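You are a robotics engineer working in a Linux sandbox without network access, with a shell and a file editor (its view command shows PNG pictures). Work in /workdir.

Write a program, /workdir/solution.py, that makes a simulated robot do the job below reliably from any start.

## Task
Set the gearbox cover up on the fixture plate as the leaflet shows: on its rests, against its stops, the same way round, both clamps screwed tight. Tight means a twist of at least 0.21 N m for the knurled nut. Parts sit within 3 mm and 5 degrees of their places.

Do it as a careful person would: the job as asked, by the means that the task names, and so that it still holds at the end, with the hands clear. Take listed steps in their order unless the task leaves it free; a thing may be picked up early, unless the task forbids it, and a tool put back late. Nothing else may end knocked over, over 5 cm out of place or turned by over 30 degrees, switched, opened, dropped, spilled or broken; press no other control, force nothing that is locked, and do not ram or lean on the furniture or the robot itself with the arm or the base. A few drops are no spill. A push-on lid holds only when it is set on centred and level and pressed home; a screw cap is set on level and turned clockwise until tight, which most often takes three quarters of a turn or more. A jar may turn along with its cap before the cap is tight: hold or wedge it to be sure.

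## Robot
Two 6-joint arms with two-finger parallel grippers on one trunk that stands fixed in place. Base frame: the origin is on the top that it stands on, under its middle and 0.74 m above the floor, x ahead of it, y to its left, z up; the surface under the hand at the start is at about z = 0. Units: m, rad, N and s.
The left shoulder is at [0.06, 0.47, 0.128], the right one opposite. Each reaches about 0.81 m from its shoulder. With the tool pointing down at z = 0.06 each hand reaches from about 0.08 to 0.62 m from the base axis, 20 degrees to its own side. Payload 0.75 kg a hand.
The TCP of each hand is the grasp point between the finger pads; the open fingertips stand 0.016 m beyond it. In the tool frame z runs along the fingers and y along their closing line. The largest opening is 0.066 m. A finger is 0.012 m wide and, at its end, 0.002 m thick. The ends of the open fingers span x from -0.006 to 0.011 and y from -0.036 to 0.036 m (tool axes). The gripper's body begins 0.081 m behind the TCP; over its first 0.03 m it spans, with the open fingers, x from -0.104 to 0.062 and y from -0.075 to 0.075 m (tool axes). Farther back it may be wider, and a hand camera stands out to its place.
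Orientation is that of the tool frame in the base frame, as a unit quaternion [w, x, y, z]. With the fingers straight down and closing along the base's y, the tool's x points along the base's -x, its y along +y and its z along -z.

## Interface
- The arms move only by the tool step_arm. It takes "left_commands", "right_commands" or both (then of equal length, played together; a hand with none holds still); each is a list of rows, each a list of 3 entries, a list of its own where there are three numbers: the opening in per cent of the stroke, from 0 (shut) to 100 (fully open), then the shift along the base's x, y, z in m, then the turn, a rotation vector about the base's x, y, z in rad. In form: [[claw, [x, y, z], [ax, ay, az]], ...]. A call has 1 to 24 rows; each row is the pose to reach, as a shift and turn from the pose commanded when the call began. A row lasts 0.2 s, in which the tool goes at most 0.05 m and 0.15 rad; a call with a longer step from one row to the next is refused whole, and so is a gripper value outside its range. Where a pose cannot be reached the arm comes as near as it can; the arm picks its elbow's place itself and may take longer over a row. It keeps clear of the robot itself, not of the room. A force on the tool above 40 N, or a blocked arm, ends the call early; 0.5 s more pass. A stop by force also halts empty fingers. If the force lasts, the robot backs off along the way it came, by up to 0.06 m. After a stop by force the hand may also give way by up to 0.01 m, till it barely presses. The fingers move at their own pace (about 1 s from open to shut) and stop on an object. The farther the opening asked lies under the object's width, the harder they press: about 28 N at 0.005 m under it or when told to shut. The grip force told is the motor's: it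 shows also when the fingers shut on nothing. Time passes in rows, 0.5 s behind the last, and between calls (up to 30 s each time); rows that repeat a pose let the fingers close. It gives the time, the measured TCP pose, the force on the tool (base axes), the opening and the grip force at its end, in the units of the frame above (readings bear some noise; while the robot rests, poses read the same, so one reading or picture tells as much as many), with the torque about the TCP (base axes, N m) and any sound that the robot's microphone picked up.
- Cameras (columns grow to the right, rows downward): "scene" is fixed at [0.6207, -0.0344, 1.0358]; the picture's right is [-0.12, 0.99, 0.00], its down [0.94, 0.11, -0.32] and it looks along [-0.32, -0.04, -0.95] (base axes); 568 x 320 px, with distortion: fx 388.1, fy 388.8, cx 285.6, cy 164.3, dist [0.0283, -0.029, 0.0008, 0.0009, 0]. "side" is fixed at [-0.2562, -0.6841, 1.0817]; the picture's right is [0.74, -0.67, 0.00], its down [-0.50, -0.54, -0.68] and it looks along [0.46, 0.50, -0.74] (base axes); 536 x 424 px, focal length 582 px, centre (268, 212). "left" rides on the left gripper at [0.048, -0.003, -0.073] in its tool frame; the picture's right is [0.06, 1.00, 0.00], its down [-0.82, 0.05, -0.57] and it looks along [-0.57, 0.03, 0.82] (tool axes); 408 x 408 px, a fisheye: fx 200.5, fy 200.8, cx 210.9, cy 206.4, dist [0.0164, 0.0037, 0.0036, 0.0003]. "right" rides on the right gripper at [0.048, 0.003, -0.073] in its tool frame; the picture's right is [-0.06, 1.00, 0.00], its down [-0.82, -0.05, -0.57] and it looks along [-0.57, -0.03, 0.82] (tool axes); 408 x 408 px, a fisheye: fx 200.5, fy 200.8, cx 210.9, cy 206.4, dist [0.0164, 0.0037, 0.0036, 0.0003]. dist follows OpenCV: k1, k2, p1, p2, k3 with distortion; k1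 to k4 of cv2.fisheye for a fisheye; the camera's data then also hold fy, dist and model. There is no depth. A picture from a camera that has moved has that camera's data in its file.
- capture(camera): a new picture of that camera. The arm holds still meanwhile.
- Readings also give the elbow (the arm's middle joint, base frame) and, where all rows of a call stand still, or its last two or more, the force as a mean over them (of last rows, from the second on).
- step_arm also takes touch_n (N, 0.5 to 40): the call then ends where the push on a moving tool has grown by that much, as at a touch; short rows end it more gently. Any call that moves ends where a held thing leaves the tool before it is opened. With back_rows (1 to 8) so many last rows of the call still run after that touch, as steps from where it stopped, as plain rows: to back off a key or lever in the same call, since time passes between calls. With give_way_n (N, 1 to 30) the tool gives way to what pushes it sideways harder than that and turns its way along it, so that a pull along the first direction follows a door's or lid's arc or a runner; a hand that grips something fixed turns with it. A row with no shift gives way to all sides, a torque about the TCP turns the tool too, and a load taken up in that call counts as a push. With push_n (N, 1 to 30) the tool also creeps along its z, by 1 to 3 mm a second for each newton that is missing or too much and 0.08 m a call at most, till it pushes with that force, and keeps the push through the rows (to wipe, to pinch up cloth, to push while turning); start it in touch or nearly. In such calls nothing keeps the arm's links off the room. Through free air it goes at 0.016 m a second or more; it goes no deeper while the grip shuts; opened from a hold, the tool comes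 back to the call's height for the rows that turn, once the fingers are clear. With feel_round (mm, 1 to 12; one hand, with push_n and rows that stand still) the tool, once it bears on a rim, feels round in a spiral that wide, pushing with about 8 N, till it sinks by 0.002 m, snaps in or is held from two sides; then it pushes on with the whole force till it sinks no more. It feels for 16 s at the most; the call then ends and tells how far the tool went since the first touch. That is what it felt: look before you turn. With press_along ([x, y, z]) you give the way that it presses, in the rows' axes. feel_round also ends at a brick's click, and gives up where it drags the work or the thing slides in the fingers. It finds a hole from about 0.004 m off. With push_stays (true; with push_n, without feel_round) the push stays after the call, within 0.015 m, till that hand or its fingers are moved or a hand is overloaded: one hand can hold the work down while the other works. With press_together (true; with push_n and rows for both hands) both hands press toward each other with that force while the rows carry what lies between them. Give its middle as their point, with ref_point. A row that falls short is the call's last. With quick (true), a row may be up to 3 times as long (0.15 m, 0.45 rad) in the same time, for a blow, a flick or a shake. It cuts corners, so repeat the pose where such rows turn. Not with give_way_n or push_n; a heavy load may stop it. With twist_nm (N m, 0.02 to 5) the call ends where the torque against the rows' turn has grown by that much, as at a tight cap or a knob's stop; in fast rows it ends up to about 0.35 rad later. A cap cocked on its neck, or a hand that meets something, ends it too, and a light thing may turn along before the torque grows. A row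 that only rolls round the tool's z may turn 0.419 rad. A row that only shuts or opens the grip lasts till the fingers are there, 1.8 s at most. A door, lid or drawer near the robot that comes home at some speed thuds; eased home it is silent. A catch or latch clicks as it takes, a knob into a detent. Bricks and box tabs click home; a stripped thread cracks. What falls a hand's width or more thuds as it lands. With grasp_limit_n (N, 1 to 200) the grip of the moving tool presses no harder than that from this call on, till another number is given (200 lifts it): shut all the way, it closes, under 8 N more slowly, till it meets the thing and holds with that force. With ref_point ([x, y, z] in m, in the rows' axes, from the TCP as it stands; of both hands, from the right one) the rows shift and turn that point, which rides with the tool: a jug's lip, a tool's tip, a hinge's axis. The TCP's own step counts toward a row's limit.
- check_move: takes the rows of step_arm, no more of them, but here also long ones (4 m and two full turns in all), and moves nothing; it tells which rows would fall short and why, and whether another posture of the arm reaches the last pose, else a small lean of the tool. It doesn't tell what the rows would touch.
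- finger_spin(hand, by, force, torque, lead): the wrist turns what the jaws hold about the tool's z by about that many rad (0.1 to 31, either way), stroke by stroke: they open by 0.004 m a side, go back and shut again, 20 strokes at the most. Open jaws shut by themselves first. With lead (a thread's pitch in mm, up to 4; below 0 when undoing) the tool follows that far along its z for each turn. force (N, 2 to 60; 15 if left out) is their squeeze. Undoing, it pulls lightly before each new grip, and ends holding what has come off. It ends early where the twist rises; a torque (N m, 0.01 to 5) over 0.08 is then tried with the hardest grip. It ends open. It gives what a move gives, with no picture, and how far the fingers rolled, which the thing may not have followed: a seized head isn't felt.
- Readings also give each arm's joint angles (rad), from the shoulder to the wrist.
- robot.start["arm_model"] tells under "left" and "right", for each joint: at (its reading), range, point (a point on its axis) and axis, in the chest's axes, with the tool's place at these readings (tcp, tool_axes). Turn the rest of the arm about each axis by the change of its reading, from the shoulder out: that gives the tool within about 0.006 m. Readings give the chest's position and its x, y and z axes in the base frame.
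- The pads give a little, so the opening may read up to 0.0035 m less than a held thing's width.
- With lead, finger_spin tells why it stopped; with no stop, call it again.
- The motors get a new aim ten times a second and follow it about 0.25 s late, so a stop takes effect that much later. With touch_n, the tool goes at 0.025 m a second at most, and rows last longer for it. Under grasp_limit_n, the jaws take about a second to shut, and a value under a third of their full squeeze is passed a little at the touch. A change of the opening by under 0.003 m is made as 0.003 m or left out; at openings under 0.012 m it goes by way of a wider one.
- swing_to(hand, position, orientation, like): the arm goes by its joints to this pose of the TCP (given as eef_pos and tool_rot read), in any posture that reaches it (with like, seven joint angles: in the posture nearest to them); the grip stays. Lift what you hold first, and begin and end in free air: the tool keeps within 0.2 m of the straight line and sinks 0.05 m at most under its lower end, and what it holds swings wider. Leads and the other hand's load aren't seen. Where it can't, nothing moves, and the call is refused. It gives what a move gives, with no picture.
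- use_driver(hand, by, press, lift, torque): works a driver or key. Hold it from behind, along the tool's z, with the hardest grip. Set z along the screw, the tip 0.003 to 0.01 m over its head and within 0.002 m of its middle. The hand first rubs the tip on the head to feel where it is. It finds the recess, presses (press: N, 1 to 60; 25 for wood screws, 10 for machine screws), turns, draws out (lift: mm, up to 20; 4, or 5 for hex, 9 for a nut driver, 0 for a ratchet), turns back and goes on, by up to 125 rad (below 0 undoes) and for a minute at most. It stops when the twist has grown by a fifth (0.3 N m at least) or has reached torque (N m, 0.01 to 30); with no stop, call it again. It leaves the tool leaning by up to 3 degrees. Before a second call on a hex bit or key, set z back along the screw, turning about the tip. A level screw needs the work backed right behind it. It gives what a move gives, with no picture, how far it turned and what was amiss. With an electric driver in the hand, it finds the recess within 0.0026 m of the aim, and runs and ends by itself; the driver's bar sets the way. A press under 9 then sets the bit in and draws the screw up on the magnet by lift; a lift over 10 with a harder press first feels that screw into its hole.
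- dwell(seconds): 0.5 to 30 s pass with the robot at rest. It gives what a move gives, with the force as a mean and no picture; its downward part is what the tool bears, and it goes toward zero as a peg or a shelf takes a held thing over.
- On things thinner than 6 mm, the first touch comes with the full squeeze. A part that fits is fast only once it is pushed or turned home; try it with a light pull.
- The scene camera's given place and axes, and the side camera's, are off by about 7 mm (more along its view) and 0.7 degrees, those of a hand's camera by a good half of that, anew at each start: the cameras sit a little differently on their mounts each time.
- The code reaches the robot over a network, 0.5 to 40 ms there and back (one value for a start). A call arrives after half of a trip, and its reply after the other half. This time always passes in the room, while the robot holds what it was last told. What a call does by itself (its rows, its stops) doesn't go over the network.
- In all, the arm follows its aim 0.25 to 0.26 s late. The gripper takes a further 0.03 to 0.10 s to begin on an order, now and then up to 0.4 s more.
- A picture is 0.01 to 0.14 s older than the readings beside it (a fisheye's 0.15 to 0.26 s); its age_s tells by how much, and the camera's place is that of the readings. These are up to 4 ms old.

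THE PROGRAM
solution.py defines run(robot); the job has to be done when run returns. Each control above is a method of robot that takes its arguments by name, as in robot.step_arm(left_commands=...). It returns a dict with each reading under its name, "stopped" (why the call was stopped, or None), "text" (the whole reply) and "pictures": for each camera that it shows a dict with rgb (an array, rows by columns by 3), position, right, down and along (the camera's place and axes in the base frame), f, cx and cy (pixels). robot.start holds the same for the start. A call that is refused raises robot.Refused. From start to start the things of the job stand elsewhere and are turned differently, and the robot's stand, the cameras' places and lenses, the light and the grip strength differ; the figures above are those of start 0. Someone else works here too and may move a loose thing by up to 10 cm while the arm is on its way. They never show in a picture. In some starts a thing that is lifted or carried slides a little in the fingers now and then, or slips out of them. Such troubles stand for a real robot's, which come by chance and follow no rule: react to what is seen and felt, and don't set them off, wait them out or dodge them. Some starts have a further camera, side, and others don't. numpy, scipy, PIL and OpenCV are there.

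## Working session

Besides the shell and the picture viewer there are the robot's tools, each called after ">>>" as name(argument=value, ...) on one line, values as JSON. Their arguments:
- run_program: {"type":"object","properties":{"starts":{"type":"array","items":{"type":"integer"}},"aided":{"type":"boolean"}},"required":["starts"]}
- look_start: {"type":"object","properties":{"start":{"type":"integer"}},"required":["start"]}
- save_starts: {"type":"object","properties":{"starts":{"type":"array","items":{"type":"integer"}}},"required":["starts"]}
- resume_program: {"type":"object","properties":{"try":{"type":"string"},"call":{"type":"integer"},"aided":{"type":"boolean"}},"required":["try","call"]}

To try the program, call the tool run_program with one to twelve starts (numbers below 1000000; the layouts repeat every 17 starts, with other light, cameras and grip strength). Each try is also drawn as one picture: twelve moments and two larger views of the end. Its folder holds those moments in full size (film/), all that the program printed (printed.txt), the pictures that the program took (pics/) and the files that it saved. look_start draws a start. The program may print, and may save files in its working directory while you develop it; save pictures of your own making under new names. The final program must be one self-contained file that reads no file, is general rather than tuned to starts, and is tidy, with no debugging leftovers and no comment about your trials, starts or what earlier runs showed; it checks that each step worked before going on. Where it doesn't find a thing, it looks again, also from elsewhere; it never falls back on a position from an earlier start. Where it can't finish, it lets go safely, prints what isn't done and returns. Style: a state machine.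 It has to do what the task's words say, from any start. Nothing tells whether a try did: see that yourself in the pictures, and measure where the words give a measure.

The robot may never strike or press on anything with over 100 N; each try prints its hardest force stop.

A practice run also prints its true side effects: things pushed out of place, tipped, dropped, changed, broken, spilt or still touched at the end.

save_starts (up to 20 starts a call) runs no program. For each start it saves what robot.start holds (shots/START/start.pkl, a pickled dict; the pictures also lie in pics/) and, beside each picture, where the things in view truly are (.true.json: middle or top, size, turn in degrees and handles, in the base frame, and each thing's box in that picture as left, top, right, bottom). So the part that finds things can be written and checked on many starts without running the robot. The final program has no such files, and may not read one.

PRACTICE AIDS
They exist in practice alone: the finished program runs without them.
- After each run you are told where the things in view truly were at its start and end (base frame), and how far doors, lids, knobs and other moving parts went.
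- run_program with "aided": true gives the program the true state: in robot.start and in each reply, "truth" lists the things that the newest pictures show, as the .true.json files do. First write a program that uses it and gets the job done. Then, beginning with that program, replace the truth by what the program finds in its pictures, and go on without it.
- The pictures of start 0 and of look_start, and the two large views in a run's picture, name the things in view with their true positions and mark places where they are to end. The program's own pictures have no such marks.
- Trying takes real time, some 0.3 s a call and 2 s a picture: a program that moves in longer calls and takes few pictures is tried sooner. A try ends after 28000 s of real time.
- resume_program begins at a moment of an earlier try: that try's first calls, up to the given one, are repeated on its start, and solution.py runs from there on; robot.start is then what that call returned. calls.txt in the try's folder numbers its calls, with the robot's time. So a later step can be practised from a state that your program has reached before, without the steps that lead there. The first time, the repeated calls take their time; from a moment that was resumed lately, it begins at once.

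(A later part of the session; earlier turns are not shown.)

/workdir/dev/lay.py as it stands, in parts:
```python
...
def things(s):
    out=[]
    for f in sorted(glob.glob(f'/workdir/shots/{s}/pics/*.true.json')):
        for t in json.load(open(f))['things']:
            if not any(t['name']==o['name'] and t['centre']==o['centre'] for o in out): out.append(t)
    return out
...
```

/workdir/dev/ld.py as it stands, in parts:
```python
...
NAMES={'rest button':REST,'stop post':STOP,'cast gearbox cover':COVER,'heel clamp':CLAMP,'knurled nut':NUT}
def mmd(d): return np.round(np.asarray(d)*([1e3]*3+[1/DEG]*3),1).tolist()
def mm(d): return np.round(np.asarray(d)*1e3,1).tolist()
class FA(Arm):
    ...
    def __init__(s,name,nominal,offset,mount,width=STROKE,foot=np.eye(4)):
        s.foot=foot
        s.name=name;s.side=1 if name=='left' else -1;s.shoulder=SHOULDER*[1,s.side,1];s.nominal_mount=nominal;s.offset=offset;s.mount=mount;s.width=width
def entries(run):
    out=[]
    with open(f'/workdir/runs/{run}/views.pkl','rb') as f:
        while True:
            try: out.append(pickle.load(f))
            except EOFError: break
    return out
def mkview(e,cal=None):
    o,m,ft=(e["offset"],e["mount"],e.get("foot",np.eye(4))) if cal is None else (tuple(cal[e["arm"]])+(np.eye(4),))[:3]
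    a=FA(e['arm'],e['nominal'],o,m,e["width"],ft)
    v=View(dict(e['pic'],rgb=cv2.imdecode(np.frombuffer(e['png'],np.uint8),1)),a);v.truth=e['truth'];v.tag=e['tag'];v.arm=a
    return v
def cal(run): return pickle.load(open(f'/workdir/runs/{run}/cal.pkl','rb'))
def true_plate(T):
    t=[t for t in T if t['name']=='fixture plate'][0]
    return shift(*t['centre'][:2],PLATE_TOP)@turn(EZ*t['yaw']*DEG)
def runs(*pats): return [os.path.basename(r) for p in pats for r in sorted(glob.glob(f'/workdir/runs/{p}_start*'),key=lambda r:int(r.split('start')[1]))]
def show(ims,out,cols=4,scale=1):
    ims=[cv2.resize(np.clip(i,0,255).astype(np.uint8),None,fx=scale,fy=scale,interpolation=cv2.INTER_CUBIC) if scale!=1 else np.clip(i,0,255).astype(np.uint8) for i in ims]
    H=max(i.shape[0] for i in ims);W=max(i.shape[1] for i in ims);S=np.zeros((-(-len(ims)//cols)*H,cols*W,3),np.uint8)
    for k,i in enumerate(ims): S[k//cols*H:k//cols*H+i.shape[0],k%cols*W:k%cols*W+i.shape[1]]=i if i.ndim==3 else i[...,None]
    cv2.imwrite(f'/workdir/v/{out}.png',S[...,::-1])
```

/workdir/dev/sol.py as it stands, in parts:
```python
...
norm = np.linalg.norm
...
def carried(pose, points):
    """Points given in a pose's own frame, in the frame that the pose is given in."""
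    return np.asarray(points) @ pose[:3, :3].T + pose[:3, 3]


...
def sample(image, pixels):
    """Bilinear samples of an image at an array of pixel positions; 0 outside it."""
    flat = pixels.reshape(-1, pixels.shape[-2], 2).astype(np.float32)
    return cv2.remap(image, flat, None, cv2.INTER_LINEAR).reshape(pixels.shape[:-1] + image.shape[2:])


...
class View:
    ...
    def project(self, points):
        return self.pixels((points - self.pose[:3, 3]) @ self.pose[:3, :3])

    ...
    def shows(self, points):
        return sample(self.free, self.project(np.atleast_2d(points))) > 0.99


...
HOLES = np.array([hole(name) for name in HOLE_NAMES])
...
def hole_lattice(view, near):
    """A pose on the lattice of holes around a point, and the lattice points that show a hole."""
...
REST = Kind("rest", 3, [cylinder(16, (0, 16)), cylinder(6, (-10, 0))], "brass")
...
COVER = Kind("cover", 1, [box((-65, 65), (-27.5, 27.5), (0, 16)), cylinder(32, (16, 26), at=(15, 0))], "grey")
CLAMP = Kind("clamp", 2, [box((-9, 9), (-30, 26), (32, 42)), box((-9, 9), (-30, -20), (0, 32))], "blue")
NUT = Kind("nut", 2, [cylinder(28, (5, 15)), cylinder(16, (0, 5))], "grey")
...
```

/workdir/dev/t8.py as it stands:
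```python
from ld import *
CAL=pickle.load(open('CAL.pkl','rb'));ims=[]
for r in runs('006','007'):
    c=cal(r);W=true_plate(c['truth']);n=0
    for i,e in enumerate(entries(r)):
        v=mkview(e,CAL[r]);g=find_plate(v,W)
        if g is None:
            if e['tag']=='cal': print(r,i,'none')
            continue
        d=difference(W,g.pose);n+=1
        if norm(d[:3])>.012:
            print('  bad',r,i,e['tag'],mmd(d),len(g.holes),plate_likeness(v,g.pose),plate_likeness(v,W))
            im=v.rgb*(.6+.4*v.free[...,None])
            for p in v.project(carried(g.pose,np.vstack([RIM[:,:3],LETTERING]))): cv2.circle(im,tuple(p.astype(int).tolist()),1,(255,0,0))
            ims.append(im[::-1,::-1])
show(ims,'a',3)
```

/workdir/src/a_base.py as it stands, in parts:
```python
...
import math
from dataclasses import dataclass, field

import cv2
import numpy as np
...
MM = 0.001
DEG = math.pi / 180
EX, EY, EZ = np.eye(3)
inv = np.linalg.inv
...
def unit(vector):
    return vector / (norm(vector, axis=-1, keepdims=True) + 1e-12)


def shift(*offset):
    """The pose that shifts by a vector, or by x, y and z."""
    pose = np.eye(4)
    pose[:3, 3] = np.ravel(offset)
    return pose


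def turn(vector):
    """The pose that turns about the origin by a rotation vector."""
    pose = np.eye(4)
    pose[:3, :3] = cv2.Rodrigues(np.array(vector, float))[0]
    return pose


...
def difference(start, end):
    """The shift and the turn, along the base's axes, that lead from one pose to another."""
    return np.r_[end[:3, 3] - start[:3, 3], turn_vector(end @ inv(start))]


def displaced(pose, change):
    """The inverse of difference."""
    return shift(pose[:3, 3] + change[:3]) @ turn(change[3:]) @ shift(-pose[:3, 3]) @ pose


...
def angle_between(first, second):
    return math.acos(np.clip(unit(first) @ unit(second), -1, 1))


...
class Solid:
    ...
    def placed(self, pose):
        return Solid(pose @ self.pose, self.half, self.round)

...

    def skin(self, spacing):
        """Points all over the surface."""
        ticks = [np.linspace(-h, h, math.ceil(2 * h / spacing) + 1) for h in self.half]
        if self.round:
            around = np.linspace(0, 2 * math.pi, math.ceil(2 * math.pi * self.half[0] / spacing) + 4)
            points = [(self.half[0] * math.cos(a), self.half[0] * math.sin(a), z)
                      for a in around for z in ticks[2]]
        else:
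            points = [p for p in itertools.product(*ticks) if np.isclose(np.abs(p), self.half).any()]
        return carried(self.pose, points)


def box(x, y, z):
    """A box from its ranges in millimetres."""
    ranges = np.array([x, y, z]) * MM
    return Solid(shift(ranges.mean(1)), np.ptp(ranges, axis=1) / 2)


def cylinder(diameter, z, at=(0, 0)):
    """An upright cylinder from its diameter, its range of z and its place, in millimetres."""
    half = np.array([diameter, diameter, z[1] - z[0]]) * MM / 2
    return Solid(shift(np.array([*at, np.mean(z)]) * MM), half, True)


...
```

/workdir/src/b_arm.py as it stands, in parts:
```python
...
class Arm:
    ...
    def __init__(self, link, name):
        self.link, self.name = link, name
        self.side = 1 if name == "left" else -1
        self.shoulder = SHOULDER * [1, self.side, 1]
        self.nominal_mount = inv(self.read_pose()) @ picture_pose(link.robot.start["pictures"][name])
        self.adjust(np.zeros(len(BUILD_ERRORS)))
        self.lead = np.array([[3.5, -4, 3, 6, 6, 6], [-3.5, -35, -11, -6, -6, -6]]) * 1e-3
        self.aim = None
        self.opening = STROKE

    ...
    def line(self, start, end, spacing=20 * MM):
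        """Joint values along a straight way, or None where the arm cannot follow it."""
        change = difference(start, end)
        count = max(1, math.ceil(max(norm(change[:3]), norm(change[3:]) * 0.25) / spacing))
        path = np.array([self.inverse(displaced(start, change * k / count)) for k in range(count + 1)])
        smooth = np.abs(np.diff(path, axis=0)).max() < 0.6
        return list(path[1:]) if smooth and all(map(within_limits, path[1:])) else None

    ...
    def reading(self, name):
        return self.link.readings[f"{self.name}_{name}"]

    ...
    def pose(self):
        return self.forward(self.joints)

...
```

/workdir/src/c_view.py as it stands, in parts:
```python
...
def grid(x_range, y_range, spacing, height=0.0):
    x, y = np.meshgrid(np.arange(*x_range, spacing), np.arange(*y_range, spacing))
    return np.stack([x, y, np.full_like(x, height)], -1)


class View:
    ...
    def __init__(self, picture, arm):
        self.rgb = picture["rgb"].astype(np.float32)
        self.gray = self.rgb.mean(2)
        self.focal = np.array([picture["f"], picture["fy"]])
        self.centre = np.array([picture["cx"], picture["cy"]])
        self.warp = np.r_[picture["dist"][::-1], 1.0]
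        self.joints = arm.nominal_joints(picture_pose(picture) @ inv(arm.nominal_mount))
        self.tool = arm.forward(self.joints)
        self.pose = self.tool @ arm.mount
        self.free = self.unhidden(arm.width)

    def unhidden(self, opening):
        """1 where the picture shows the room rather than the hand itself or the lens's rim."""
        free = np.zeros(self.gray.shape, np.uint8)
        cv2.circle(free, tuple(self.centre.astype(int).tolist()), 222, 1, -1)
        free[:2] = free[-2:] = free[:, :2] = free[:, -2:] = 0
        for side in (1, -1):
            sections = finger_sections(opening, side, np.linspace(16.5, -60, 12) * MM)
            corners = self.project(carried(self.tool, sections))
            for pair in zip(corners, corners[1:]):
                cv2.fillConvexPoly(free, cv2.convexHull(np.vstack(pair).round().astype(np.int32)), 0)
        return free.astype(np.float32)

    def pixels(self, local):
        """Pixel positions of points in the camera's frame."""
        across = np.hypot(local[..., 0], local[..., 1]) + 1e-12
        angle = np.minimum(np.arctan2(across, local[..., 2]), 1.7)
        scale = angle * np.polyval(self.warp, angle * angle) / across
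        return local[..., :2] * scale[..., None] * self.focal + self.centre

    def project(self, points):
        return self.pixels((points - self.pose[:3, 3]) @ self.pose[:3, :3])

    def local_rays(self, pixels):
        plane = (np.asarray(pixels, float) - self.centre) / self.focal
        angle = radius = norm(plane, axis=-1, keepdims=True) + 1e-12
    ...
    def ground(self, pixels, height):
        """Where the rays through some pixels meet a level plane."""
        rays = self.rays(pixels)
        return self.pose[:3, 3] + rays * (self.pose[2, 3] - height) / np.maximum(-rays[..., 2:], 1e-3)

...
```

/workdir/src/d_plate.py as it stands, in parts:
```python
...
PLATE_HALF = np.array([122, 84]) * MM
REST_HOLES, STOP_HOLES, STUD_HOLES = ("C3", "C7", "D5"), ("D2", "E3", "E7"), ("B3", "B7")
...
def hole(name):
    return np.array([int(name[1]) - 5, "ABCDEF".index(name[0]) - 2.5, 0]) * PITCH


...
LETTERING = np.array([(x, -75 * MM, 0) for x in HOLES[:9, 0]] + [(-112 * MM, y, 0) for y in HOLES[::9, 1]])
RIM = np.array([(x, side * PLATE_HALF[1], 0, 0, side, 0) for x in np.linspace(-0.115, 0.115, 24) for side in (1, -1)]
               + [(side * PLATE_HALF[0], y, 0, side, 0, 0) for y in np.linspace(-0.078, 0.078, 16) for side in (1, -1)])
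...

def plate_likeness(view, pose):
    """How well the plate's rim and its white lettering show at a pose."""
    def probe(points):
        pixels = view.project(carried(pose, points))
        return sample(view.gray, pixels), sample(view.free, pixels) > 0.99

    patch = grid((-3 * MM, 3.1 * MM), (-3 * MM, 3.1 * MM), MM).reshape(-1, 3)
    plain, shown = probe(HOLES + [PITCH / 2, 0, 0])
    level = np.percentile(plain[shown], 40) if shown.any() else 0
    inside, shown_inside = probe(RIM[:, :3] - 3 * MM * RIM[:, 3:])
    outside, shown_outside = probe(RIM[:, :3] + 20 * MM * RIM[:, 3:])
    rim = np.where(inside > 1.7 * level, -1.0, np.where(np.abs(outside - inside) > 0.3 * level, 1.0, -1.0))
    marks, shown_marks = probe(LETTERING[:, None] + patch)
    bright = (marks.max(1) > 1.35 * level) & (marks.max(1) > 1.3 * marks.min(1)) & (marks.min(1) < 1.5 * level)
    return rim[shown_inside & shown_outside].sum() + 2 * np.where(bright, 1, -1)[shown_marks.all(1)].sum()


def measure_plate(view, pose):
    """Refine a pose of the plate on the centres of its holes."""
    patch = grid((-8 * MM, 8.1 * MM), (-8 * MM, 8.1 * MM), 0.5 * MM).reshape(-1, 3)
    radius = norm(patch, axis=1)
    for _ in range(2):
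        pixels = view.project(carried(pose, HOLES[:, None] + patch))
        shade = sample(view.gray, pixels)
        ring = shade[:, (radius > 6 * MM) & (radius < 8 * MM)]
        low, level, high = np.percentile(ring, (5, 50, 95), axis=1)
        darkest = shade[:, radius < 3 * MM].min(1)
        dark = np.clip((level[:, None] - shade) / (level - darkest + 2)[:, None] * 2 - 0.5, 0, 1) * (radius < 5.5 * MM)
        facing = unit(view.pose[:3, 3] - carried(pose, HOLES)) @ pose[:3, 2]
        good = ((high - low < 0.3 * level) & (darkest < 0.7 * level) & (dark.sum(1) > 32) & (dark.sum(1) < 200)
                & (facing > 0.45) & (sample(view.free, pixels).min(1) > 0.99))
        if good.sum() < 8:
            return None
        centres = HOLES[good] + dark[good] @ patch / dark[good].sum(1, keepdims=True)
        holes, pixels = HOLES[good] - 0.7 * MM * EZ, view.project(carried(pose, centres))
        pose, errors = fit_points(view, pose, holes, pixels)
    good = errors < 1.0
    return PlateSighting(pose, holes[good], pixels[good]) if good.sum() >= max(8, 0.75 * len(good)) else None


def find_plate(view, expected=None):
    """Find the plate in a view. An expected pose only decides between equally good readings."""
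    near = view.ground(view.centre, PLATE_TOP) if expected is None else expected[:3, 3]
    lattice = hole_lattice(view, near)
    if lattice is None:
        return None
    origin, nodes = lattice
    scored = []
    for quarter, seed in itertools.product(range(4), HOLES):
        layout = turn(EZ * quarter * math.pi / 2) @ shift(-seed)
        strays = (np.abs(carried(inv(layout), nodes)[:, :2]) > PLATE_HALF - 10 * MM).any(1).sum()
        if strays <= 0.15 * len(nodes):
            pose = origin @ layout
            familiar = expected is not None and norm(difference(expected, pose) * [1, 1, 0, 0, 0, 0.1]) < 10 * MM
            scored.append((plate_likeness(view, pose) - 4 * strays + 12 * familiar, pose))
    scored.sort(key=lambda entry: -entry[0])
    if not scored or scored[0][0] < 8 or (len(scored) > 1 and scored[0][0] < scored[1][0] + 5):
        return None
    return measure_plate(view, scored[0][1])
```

View /workdir/v/a.png

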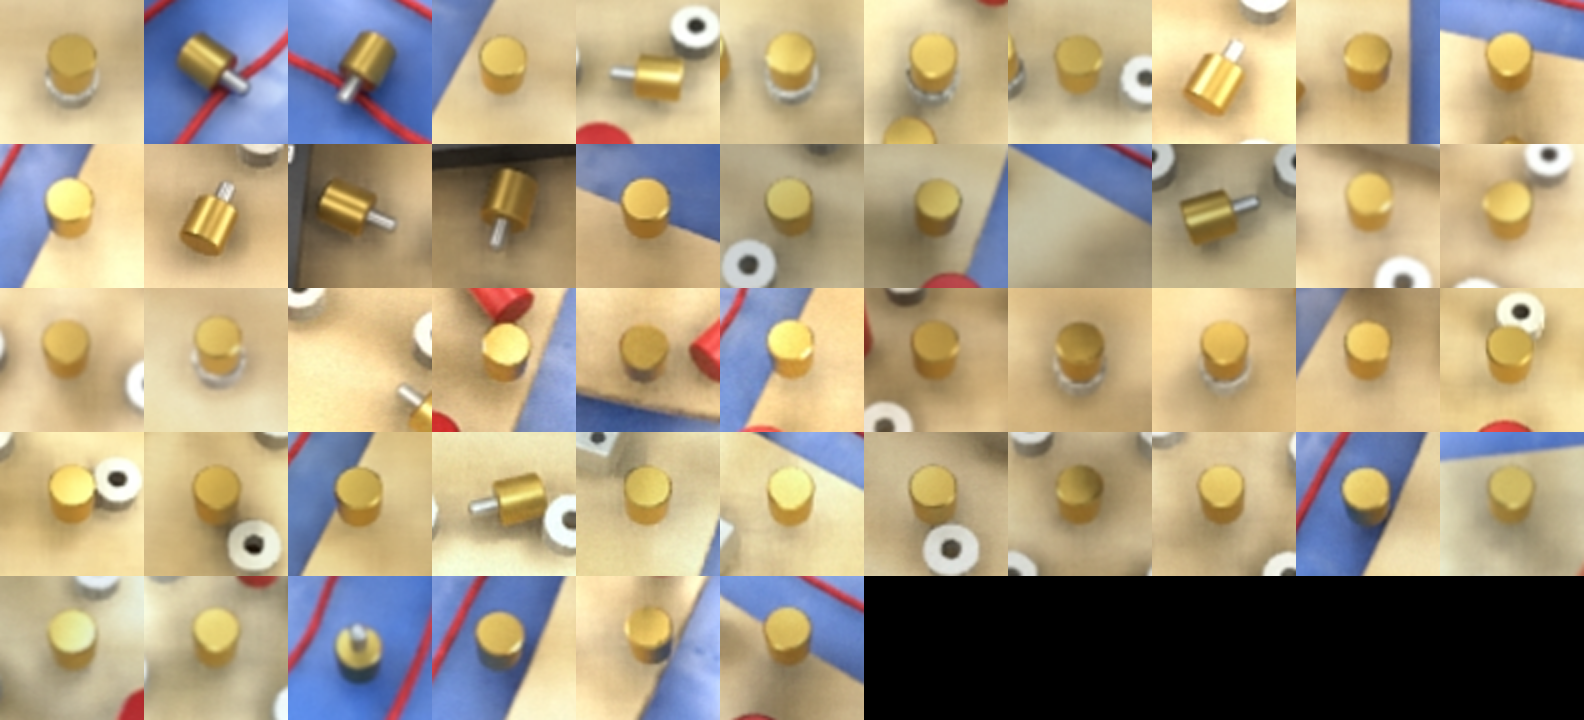

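View /workdir/v/b.png

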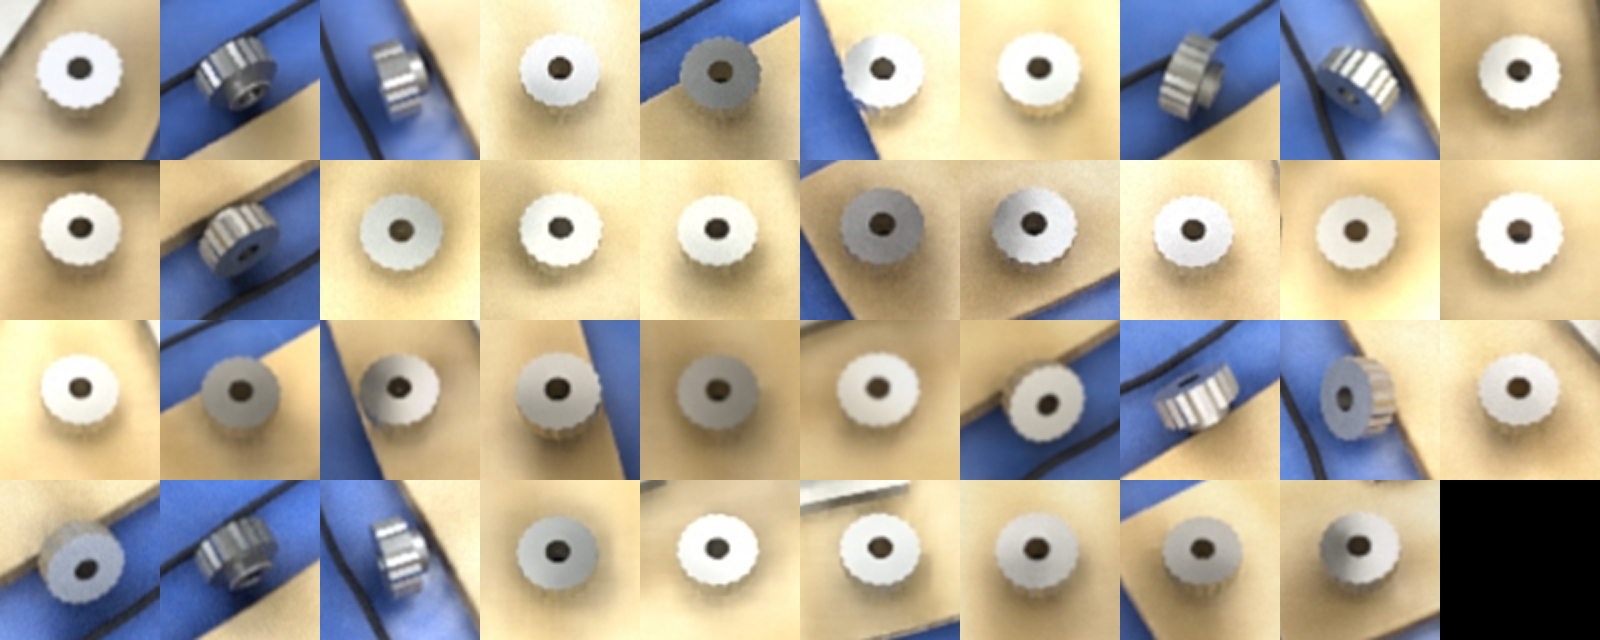

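```bash
cd /workdir/dev; cat > t10.py <<'E'
from ld import *
CAL=pickle.load(open('CAL.pkl','rb'))
def ab(c): l=np.log(c+12);return np.stack([l[...,0]-l[...,1],l[...,2]-l[...,1]],-1)
ALL={}
for r in runs('006','007'):
    c=cal(r);W=true_plate(c['truth']);B=np.array([t for t in c['truth'] if t['name'].endswith('board')][0]['centre'])
    pts={'plate':carried(W,HOLES+[.0125,0,0]),'wood':np.array([[B[0]-.145,B[1]+y,.012] for y in np.linspace(-.33,.33,20)]+[[B[0]+.05,B[1]+y,.012] for y in (.32,.33,-.32,-.33)]),
      'table':np.array([[B[0]-.19,B[1]+y,0] for y in np.linspace(-.33,.33,20)]+[[B[0]+x,B[1]+y,0] for x in(-.1,0,.1) for y in (.365,-.365)])}
    S={}
    for e in entries(r):
        v=mkview(e,CAL[r]);P=dict(pts)
        for n,k in NAMES.items():
            L=[np.array(t['centre'])+([0,0,.02] if k is CLAMP else 0)+([.012,0,0] if k is CLAMP else 0)+([0,.05,.003] if k is COVER else 0)+([.009,0,.007] if k is NUT else 0)+([0,0,.004] if k is REST else 0) for t in v.truth if t['name']==n]
            if L:P[k.name]=np.array(L)
        for n,p in P.items():
            ok=v.shows(p)&(norm(p-v.pose[:3,3],axis=1)<.33)
            if ok.any(): S.setdefault((e['arm'],n),[]).append(sample(v.rgb,v.project(p))[ok])
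    for h in('left','right'):
        w=np.median(ab(np.vstack(S[h,'plate'])),0)
        print(r[4:],h[0],'plate',w,np.median(np.vstack(S[h,'plate'])).round(),'wood',np.median(ab(np.vstack(S[h,'wood'])),0)-w,'table',np.median(ab(np.vstack(S[h,'table'])),0)-w) if h=='left' else 0
        for (hh,n),x in S.items():
            if hh==h: ALL.setdefault(n,[]).append(np.c_[ab(np.vstack(x))-w,np.vstack(x).mean(1)])
for n,x in ALL.items():
    x=np.vstack(x);print(n,len(x),*[np.percentile(x[:,k],(5,25,50,75,95)) for k in range(3)])
E
python t10.py
```

```text
start0 l plate [-0.02  0.01] 117.0 wood [ 0.08 -0.24] table [-0.23  0.37]
start1 l plate [-0.05  0.02] 106.0 wood [ 0.1  -0.25] table [-0.25  0.38]
start2 l plate [ 0.   -0.02] 113.0 wood [ 0.08 -0.24] table [-0.24  0.39]
start3 l plate [ 0.01 -0.01] 97.0 wood [ 0.13 -0.27] table [-0.26  0.41]
start4 l plate [-0.06  0.05] 86.0 wood [ 0.12 -0.27] table [-0.24  0.38]
start5 l plate [-0.01  0.02] 99.0 wood [ 0.08 -0.23] table [-0.23  0.37]
start6 l plate [ 0.02 -0.05] 113.0 wood [ 0.07 -0.23] table [-0.21  0.36]
start7 l plate [ 0.01 -0.04] 98.0 wood [ 0.11 -0.27] table [-0.25  0.4 ]
start8 l plate [ 0.   -0.07] 109.0 wood [ 0.04 -0.21] table [-0.25  0.41]
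start9 l plate [-0.03 -0.01] 122.0 wood [ 0.03 -0.19] table [-0.24  0.36]
start10 l plate [-0.02  0.01] 104.0 wood [ 0.09 -0.24] table [-0.22  0.37]
start11 l plate [-0.08  0.06] 106.0 wood [ 0.08 -0.23] table [-0.22  0.33]
start12 l plate [-0.02  0.  ] 104.0 wood [ 0.08 -0.23] table [-0.23  0.35]
plate 14688 [-0.01 -0.01  0.    0.01  0.02] [-0.02 -0.01  0.    0.01  0.02] [ 78.49  95.43 108.43 121.66 144.8 ]
wood 3907 [-0.    0.03  0.08  0.11  0.14] [-0.3  -0.27 -0.23 -0.19 -0.08] [162.09 196.3  215.02 231.64 245.3 ]
table 3081 [-0.35 -0.29 -0.23 -0.17 -0.01] [0.04 0.3  0.37 0.41 0.46] [121.02 147.26 166.26 183.94 211.59]
rest 696 [0.01 0.12 0.17 0.24 0.31] [-0.92 -0.72 -0.6  -0.49 -0.18] [ 87.41 116.71 153.42 187.42 228.19]
stop 682 [0.72 0.91 0.97 1.04 1.11] [-0.23 -0.18 -0.12 -0.02  0.01] [ 64.22  81.11  95.36 118.38 157.95]
cover 216 [-0.01 -0.    0.01  0.01  0.02] [-0.03 -0.03 -0.02 -0.02  0.01] [176.43 198.88 216.07 232.91 250.62]
clamp 346 [-0.52 -0.44 -0.39 -0.33 -0.21] [0.25 0.36 0.41 0.45 0.5 ] [112.67 142.95 158.2  174.58 194.41]
nut 338 [-0.01  0.    0.01  0.02  0.04] [-0.07 -0.03 -0.02  0.01  0.04] [120.78 167.52 214.11 248.53 254.93]
```

```bash
cd /workdir/src; python - <<'E'
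s=open('d_plate.py').read()
a=s.index("def plate_likeness");b=s.index("def measure_plate")
s=s[:a]+'''def plate_doubts(view, pose, shade):
    """How much in a view speaks against the plate's rim and white lettering being at a pose."""
    def probe(points):
        pixels = view.project(carried(pose, points))
        return sample(view.gray, pixels) / shade, sample(view.free, pixels) > 0.99

    def plate_like(points):
        level, shown = probe(points)
        return (level > 0.6) & (level < 1.4), shown

    inside, shown_inside = plate_like(RIM[:, :3] - 3 * MM * RIM[:, 3:])
    outside, shown_outside = plate_like(RIM[:, :3] + 12 * MM * RIM[:, 3:])
    marks, shown = probe(LETTERING[:, None] + LETTER_PATCH)
    lettered = marks.max(1) > 1.25 * marks.min(1)
    return ((shown_inside & ~inside).sum() + 0.6 * (shown_outside & outside).sum()
            + np.where(lettered, -1, 2)[shown.all(1)].sum())


'''+s[b:]
s=s.replace("RIM = np.array(","LETTER_PATCH = grid((-3 * MM, 3.1 * MM), (-3 * MM, 3.1 * MM), MM).reshape(-1, 3)\nRIM = np.array(",1)
a=s.index("    origin, nodes = lattice")
s=s[:a]+'''    origin, nodes = lattice
    shade = np.median(sample(view.gray, view.project(carried(origin, nodes + 7 * MM * EX))))
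    readings = []
    for quarter, seed in itertools.product(range(4), HOLES):
        layout = turn(EZ * quarter * math.pi / 2) @ shift(-seed)
        strays = (np.abs(carried(inv(layout), nodes)[:, :2]) > PLATE_HALF - 10 * MM).any(1).sum()
        if strays <= 0.15 * len(nodes):
            pose = origin @ layout
            familiar = expected is not None and norm(difference(expected, pose) * [1, 1, 0, 0, 0, 0.1]) < 6 * MM
            readings.append((plate_doubts(view, pose, shade) + 3 * strays - 15 * familiar, pose))
    readings.sort(key=lambda reading: reading[0])
    if not readings or (len(readings) > 1 and readings[0][0] > readings[1][0] - 8):
        return None
    return measure_plate(view, readings[0][1])


'''
s=s.replace("An expected pose only decides between equally good readings.","An expected pose is favoured where the view leaves doubt.")
open('d_plate.py','w').write(s)

s=open('c_view.py').read()
s=s.replace('''        self.free = self.unhidden(arm.width)
''','''        self.free = self.unhidden(arm.width)
        logs = np.log(self.rgb + 12)
        self.tint = logs[..., [0, 2]] - logs[..., 1:2] - arm.cast
        self.tone = np.dstack([np.log(self.gray + 25), self.tint]).astype(np.float32)

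    @cached_property
    def edges(self):
        """The structure tensor of brightness and tint: its entries xx, xy and yy."""
        soft = cv2.GaussianBlur(self.tone, (0, 0), 0.6)
        across, down = (cv2.Scharr(soft, cv2.CV_32F, dx, 1 - dx) / 32 for dx in (1, 0))
        return np.dstack([(across * across).sum(2), (across * down).sum(2), (down * down).sum(2)])

    @cached_property
    def colours(self):
        """For each material, how much each pixel looks like it, from 0 to 1."""
        def ramp(values, none, full):
            return np.clip((values - none) / (full - none), 0, 1).astype(np.float32)

        red, blue = self.tint[..., 0], self.tint[..., 1]
        lit = ramp(self.gray, 25, 45)
        return {"red": ramp(red, 0.35, 0.65),
                "brass": ramp(blue, -0.28, -0.52) * ramp(red, 0.6, 0.45) * lit,
                "grey": ramp(np.hypot(red, blue), 0.2, 0.07) * lit,
                "blue": ramp(red, -0.15, -0.33) * ramp(blue, 0.05, 0.2),
                "wood": ramp(blue, -0.05, -0.13) * ramp(red, 0.35, 0.25) * lit}
''')
open('c_view.py','w').write(s)
s=open('a_base.py').read()
s=s.replace("from dataclasses import dataclass, field\n","from dataclasses import dataclass, field\nfrom functools import cached_property\n")
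s=s.replace('''    def skin(self, spacing):''','''    def edges(self, eye, spacing):
        """Points on the edges and outlines that face an eye, and the edges' directions there."""
        eye, half, lines, points, tangents = carried(inv(self.pose), eye), self.half, [], [], []
        if self.round:
            around = np.linspace(0, 2 * math.pi, max(10, round(2 * math.pi * half[0] / spacing)), endpoint=False)
            radial = np.column_stack([np.cos(around), np.sin(around), 0 * around])
            for end in (1, -1) if half[2] else (1,):
                shown = radial[(radial @ eye > half[0]) | (end * eye[2] > half[2]) | (half[2] == 0)]
                points.append(shown * half[0] + end * half[2] * EZ)
                tangents.append(shown[:, [1, 0, 2]] * [-1, 1, 0])
            if norm(eye[:2]) > half[0]:
                bearings = math.atan2(eye[1], eye[0]) + math.acos(half[0] / norm(eye[:2])) * np.array([1, -1])
                lines = [(2, half[0] * np.array([math.cos(b), math.sin(b), 0])) for b in bearings]
        else:
            for axis, signs in itertools.product(range(3), itertools.product((1, -1), repeat=2)):
                corner = np.insert(signs, axis, 0)
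                if (corner * eye > half).any():
                    lines.append((axis, corner * half))
        for axis, middle in lines:
            steps = np.linspace(-1, 1, round(2 * half[axis] / spacing) + 2)[1:-1, None]
            points.append(middle + steps * half[axis] * np.eye(3)[axis])
            tangents.append(np.ones_like(steps) * np.eye(3)[axis])
        return carried(self.pose, np.vstack(points)), np.vstack(tangents) @ self.pose[:3, :3].T

    def skin(self, spacing):''')
open('a_base.py','w').write(s)
s=open('b_arm.py').read()
s=s.replace("        self.aim = None\n","        self.cast = np.zeros(2, np.float32)   # the tint that the camera gives to grey things\n        self.aim = None\n")
open('b_arm.py','w').write(s)
E
cat > e_parts.py <<'E'
# ----------------------------------------------------------------------------------------------
# The things on the table. Each part's z points up when it is fitted. A pin's frame lies under its
# head, that of all else in the underside; cover and clamps are fitted with the plate's axes.
# ----------------------------------------------------------------------------------------------

@dataclass(eq=False)
class Kind:
    name: str
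    colour: str
    solids: list                                # the main body comes first
    marks: list = field(default_factory=list)   # further edges that show: holes and spots
    spacing: float = 2.5 * MM                   # of the points in its outline

    @cached_property
    def skin(self):
        return np.vstack([solid.skin(2 * self.spacing) for solid in self.solids])

    @property
    def round(self):
        return self.solids[0].round

    @property
    def middle(self):
        return self.solids[0].pose[:3, 3]


def circle(diameter, z, at=(0, 0)):
    return cylinder(diameter, (z, z), at)


PEG = 10 * MM
REST = Kind("rest", "brass", [cylinder(16, (0, 16)), cylinder(6, (-10, 0))])
STOP = Kind("stop", "red", [cylinder(19, (0, 32)), cylinder(6, (-10, 0))])
COVER = Kind("cover", "grey", [box((-65, 65), (-27.5, 27.5), (0, 16)), cylinder(32, (16, 26), at=(18, 0))],
             [circle(18, 26, at=(18, 0))] + [circle(6, 16, at=(x, y)) for x in (-58, 58) for y in (-20.5, 20.5)],
             spacing=4 * MM)
CLAMP = Kind("clamp", "blue", [box((-9, 9), (-30, 26), (32, 42)), box((-9, 9), (-30, -20), (0, 32))],
             [circle(9, 42)], spacing=3 * MM)
NUT = Kind("nut", "grey", [cylinder(27.5, (5, 15)), cylinder(16, (0, 5))], [circle(8, 15), circle(8, 0)])

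BOARD = Kind("board", "wood", [box((-160, 160), (-350, 350), (0, 12))]
             + [cylinder(20, (12, 23), at=(x, y)) for x in (-45, 10) for y in (175, 230, 285)], spacing=8 * MM)
HOLDER = Kind("clamp holder", "grey", [box((-40, 40), (-65, 65), (0, 6))], spacing=5 * MM)
LEAFLET = Kind("leaflet", "grey", [box((0, 1), (-210, 210), (0, 286)).placed(turn(EY * 22 * DEG))], spacing=10 * MM)
PLATE = Kind("plate", "grey", [box((-122, 122), (-84, 84), (-23, 0))]
             + [cylinder(7, (0, 60), hole(name)[:2] / MM) for name in STUD_HOLES])


@dataclass(eq=False)
class Thing:
    kind: Kind
    pose: np.ndarray
    score: float = 0.0   # how well it matched the pictures

    @property
    def middle(self):
        return carried(self.pose, self.kind.middle)

    @property
    def tilt(self):
        return angle_between(self.pose[:3, 2], EZ)

    @property
    def solids(self):
        return [solid.placed(self.pose) for solid in self.kind.solids]


E
cat > f_match.py <<'E'
# ----------------------------------------------------------------------------------------------
# Finding things: their edges, drawn into several views, are matched with the edges seen there
# ----------------------------------------------------------------------------------------------

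SIGHT_STEPS = np.array([1, 2.5, 5, 8, 12, 17, 24, 32, 44])[:, None, None] * MM
ANYWAY, LEVEL = np.array([20 * MM] * 3 + [30 * DEG] * 3), np.array([20 * MM] * 3 + [0.02 * DEG] * 2 + [30 * DEG])


class Outline:
    """The edges of a thing as a view would show them."""

    def __init__(self, thing, view):
        kind, self.view = thing.kind, view
        eye = carried(inv(thing.pose), view.pose[:3, 3])
        points, tangents = map(np.vstack, zip(*(solid.edges(eye, kind.spacing) for solid in kind.solids + kind.marks)))
        sight = points + SIGHT_STEPS * unit(eye - points)
        bare = np.min([solid.distance(sight).min(0) for solid in kind.solids], axis=0) > -0.3 * MM
        points, tangents = carried(thing.pose, points[bare]), tangents[bare] @ thing.pose[:3, :3].T
        shown = view.shows(points)
        self.share = shown.mean()
        points, tangents = points[shown], tangents[shown]
        self.pixels = view.project(points)
        # How the pixels move with a shift of the thing, and with a turn about its middle.
        self.slide = (view.project(points[:, None] + MM * np.eye(3)) - self.pixels[:, None]) / MM
        self.normals = unit((tangents[:, None] @ self.slide)[:, 0, ::-1] * [1, -1])
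        push = (self.slide @ self.normals[..., None])[..., 0]
        self.slopes = np.hstack([push, np.cross(points - thing.middle, push)])

    def support(self, shifts):
        """For each shift of the thing, the sum over the points of how clearly an edge runs there."""
        xx, xy, yy = np.moveaxis(sample(self.view.edges, self.pixels + np.tensordot(shifts, self.slide, (1, 1))), -1, 0)
        x, y = self.normals.T
        return (((xx - yy) * (x * x - y * y) + 4 * xy * x * y) / (xx + yy + 0.025 ** 2)).sum(1)

    def offsets(self, reach):
        """How far along its normal the nearest clear edge lies from each point, and its weight."""
        steps = np.arange(-4.5, 4.6, 0.5)
        tones = sample(self.view.tone, self.pixels[:, None] + steps[:, None] * self.normals[:, None])
        change, steps = norm(tones[:, 3:] - tones[:, :-3], axis=2), steps[:-3] + 0.75
        before, peak, after = change[:, :-2], change[:, 1:-1], change[:, 2:]
        merit = ((peak >= before) & (peak >= after)) * peak / (peak + 0.1) * np.exp(-0.5 * (steps[1:-1] / reach) ** 2)
        best = np.arange(len(merit)), merit.argmax(1)
        fraction = (after - before)[best] / (2 * (2 * peak - before - after)[best] + 1e-6)
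        return steps[1:-1][best[1]] + 0.5 * np.clip(fraction, -0.5, 0.5), merit[best] ** 2


def outlines(thing, views):
    near = [view for view in views if unit(thing.middle - view.pose[:3, 3]) @ view.pose[:3, 2] > 0.1]
    return [outline for outline in (Outline(thing, view) for view in near) if len(outline.pixels) >= 8]


def edge_scores(lines, shifts):
    return sum(line.support(shifts) for line in lines) / sum(len(line.pixels) / line.share ** 0.5 for line in lines)


def colour_share(thing, views):
    """How much of the main body has its kind's colour."""
    body = thing.solids[0]
    points = carried(body.pose, np.array(list(itertools.product((-0.55, 0, 0.55), repeat=3))) * body.half)
    found = np.concatenate([sample(view.colours[thing.kind.colour], view.project(points))[view.shows(points)]
                            for view in views])
    return found.mean() if len(found) else 0.0


def refined(thing, views, freedom=ANYWAY):
    """Draw a thing onto the nearest edges. Freedom says how far it may well be off in each way."""
    start, kind, score = thing.pose @ shift(thing.kind.middle), thing.kind, 0.0
    stiffness = np.diag(1 / freedom ** 2)
    if kind.round:
        stiffness[3:, 3:] += np.outer(start[:3, 2], start[:3, 2]) / DEG ** 2
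    pose = start
    for reach in (2.5, 2, 1.5, 1.2, 1, 1):
        lines = outlines(Thing(kind, pose @ shift(-kind.middle)), views)
        if not lines:
            return Thing(kind, thing.pose)
        offsets, weights = map(np.concatenate, zip(*(line.offsets(reach) for line in lines)))
        slopes, gone, step = np.vstack([line.slopes for line in lines]), difference(start, pose), np.zeros(6)
        for _ in range(3):
            trust = slopes.T * weights / (1 + ((offsets - slopes @ step) / (0.6 * reach)) ** 2)
            step = np.linalg.solve(trust @ slopes + stiffness, trust @ offsets - stiffness @ gone)
        pose, score = displaced(pose, step), edge_scores(lines, step[None, :3])[0]
    thing = Thing(kind, pose @ shift(-kind.middle))
    thing.score = score * min(1.0, 0.3 + 2 * colour_share(thing, views))
    return thing


def best_match(kind, poses, views, radius, step=1.3 * MM, keep=5):
    """The best fit of a thing to views, starting from poses that may be off by a radius on the level."""
    shifts = grid((-radius, radius + 1e-6), (-radius, radius + 1e-6), step).reshape(-1, 3)
    rough = []
    for pose in poses:
        lines = outlines(Thing(kind, pose), views)
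        if lines:
            scores = edge_scores(lines, shifts)
            rough.append(Thing(kind, shift(shifts[scores.argmax()]) @ pose, scores.max()))
    rough.sort(key=lambda thing: -thing.score)
    fits = [refined(thing, views, LEVEL if abs(thing.pose[2, 2]) > 0.999 else ANYWAY) for thing in rough[:keep]]
    return max(fits, key=lambda thing: thing.score, default=None)


def attitudes(kind):
    """The ways in which a part may lie."""
    def all_round(count, *tilts):
        return [turn(EZ * 2 * math.pi * k / count) @ turn(tilt) for tilt in tilts for k in range(count)]

    if kind is COVER:
        return all_round(48, 0 * EY)
    if kind is CLAMP:
        return all_round(24, 0 * EY, 90 * DEG * EY, -90 * DEG * EY, 180 * DEG * EY)
    leaning = all_round(12, 30 * DEG * EY, 58 * DEG * EY, 135 * DEG * EY) if kind is NUT else []
    return all_round(1, 0 * EY, 180 * DEG * EY) + all_round(16, 90 * DEG * EY) + leaning


def resting_poses(kind, place, floors):
    """A part in each attitude on each floor, with its middle over a place."""
    poses = []
    for attitude, floor in itertools.product(attitudes(kind), floors):
        middle = carried(attitude, kind.middle)
        poses.append(shift(*place[:2] - middle[:2], floor - carried(attitude, kind.skin)[:, 2].min()) @ attitude)
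    return poses


def best_views(views, place, count=4):
    showing = [view for view in views if view.shows(place + grid((-0.008, 0.01), (-0.008, 0.01), 0.008)).mean() > 0.7]
    return sorted(showing, key=lambda view: norm(view.pose[:3, 3] - place))[:count]


def colour_map(views, colour, ground):
    """How much a level grid of points shows a colour, as a mean over the views that see them."""
    total, weight = np.zeros((2,) + ground.shape[:2], np.float32)
    for view in views:
        pixels, distance = view.project(ground), norm(ground - view.pose[:3, 3], axis=2)
        trust = sample(view.free, pixels) * (distance < 0.42) * (0.25 / distance) ** 3
        total += trust * sample(view.colours[colour], pixels)
        weight += trust
    return total / (weight + 0.02), weight > 0.1


def colour_spots(kind, views, ground):
    """Places where the views agree on a patch of a part's colour and size, the clearest first."""
    size = np.sort(kind.solids[0].half)[1] / norm(ground[0, 1] - ground[0, 0])
    heights = np.array([10, 20, 32, 45, 56]) * MM
    layers = []
    for height in heights:
        shown, _ = colour_map(views, kind.colour, ground + height * EZ)
        layers.append(cv2.GaussianBlur(shown, (0, 0), 0.55 * size) - cv2.GaussianBlur(shown, (0, 0), 1.8 * size))
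    best, span = np.max(layers, axis=0), 2 * round(size) + 1
    peaks = (best == cv2.dilate(best, np.ones((span, span)))) & (best > 0.14)
    spots = ground[peaks] + heights[np.argmax(layers, axis=0)[peaks], None] * EZ
    return spots[np.argsort(-best[peaks])]


E
cd ..; python build.py -; cd dev; sed -i 's/        s.foot=foot/        s.foot=foot;s.cast=np.zeros(2,np.float32)/' ld.py
sed -i 's/plate_likeness(v,g.pose),plate_likeness(v,W)/0/' t8.py; sed -i 's/^show(ims/if ims: show(ims/' t8.py; python t8.py
cat >> ld.py <<'E'
def true_part(t):
    k=NAMES[t['name']]; c={REST:(0,0,3),STOP:(0,0,11),COVER:(0,0,13),CLAMP:(0,-2,21),NUT:(0,0,7.5)}[k]
    return Thing(k,shift(t['centre'])@turn(EZ*t['yaw']*DEG)@turn(EX*t['tilt']*DEG)@shift(-np.array(c)*MM))
def centre(th): return carried(th.pose,np.array({REST:(0,0,3),STOP:(0,0,11),COVER:(0,0,13),CLAMP:(0,-2,21),NUT:(0,0,7.5)}[th.kind])*MM)
def draw(v,things,R=None,s=3,mask=False):
    im=cv2.resize(v.rgb*((.6+.4*v.free[...,None]) if mask else 1),None,fx=s,fy=s,interpolation=cv2.INTER_CUBIC)
    for th in things:
        for o in outlines(th,[v]):
            for p in o.pixels: cv2.circle(im,tuple(np.round((p+.5)*s-.5).astype(int).tolist()),1,(0,255,0) if th.kind is not NUT else (255,0,255),-1)
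    if R: im=cv2.getRectSubPix(im,(2*R*s,2*R*s),tuple(np.clip(v.project(things[0].middle)*s,0,408*s).tolist()))
    return im[::-1,::-1]
def views_of(r,CAL=None):
    V=[];E=entries(r);W=true_plate(cal(r)['truth']);cast={}
    for e in E:
        v=mkview(e,CAL and CAL[r])
        if e['arm'] not in cast and v.shows(W[:3,3]).all() and e['tag']=='cal' and find_plate(v):
            p=carried(find_plate(v).pose,HOLES+[.009,0,0]);cast[e['arm']]=np.median(sample(v.tint,v.project(p))[v.shows(p)],0)
        V.append(v)
    for v in V: v.tint-=cast[v.arm.name]-v.arm.cast
    return V
E
cat > t11.py <<'E'
from ld import *
CAL=pickle.load(open('CAL.pkl','rb'));ims=[]
r='006_start0';V=views_of(r,CAL);T=[t for t in cal(r)['truth'] if t['name'] in NAMES]
for i,t in enumerate(T):
    k=NAMES[t['name']]
    if k not in(COVER,CLAMP) or i==8: continue
    vs=[v for v in V if v.tag==f'close {k.name} {i}'];th=refined(true_part(t),vs,LEVEL);print(k.name,th.score,mm(centre(th)-t['centre']))
    ims+=[draw(v,[th],88) for v in vs]
show(ims,'a',3)
E
python t11.py
```

```text
007_start3 9 none
  bad 007_start5 10 cal [-25.0, 6.8, 0.2, 0.1, 0.2, 0.2] 14 0
  bad 007_start5 45 survey [39.2, 3.0, 0.3, 0.1, 0.0, -89.9] 10 0
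  bad 007_start6 30 close stop 3 [9.7, 23.0, 0.4, -0.1, -0.1, 0.1] 9 0
  bad 007_start8 7 cal [-24.7, 0.1, -0.1, -0.0, 0.5, 0.0] 15 0
007_start12 10 none
cover 0.7050356017858981 [-0.8, -0.9, 1.4]
clamp 0.785997775590586 [-0.2, 0.6, 0.7]
```

View /workdir/v/a.png

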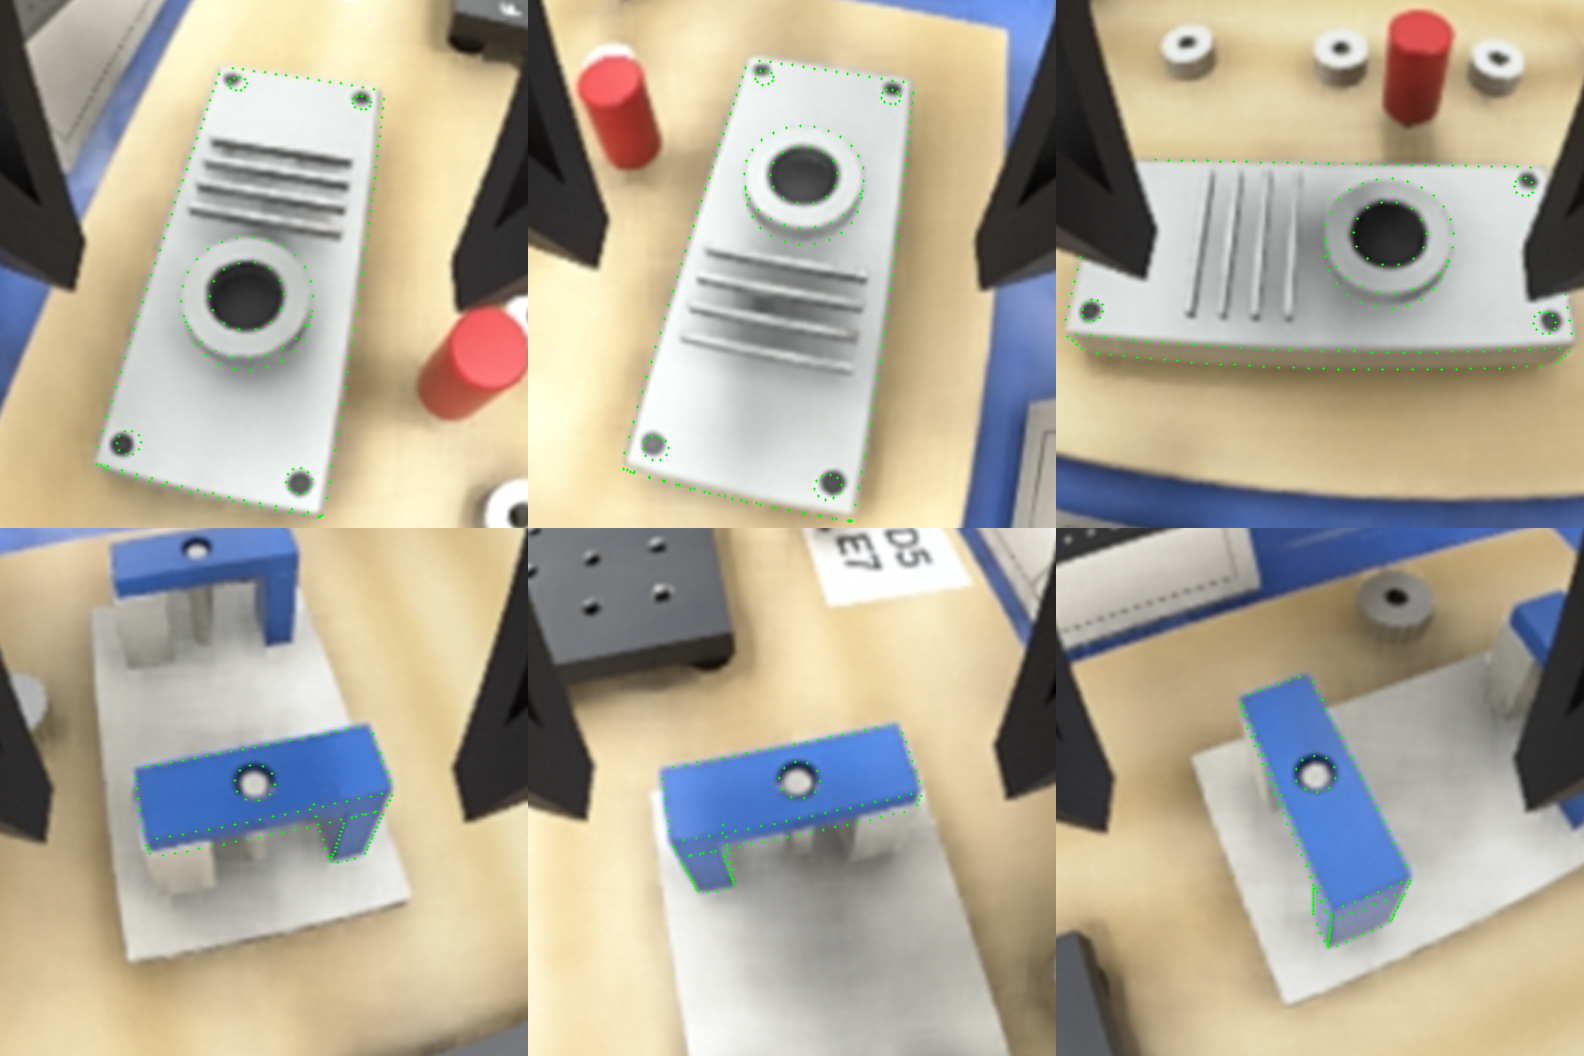

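```bash
cd /workdir/dev; cat > t12.py <<'E'
from ld import *
CAL=pickle.load(open('CAL.pkl','rb'));ims=[]
for r,i in(('007_start3',9),('007_start5',10),('007_start8',7),('007_start12',10),('007_start5',45),('007_start6',30)):
    v=mkview(entries(r)[i],CAL[r]);W=true_plate(cal(r)['truth']);L=hole_lattice(v,W[:3,3]);im=v.rgb.copy()
    if L:
        for p in v.project(carried(L[0],L[1])): cv2.circle(im,tuple(p.astype(int).tolist()),4,(255,0,0))
        shade = np.median(sample(v.gray, v.project(carried(L[0], L[1] + 7 * MM * EX))));print(shade,len(L[1]),plate_doubts(v,W,shade),mmd(difference(W,L[0])))
    ims.append(im[::-1,::-1])
show(ims,'a',3)
E
python t12.py
```

```text
102.65885 53 6.199999999999999 [-37.2, -1.9, -0.2, -0.1, 0.6, 90.1]
124.96614 30 -2.8000000000000007 [-76.5, 6.5, -0.3, 0.2, 0.2, 0.3]
103.07422 25 2.1999999999999993 [-37.8, -24.9, -0.1, 0.5, 0.6, 90.0]
135.1146 43 10.0 [-11.9, -0.0, -1.0, -0.4, -0.2, 89.8]
117.584625 21 -7.800000000000001 [68.4, -52.7, -6.6, -0.1, -3.6, -0.8]
128.8864 18 5.4 [14.5, 33.8, -1.1, -0.1, 0.3, -0.4]
```

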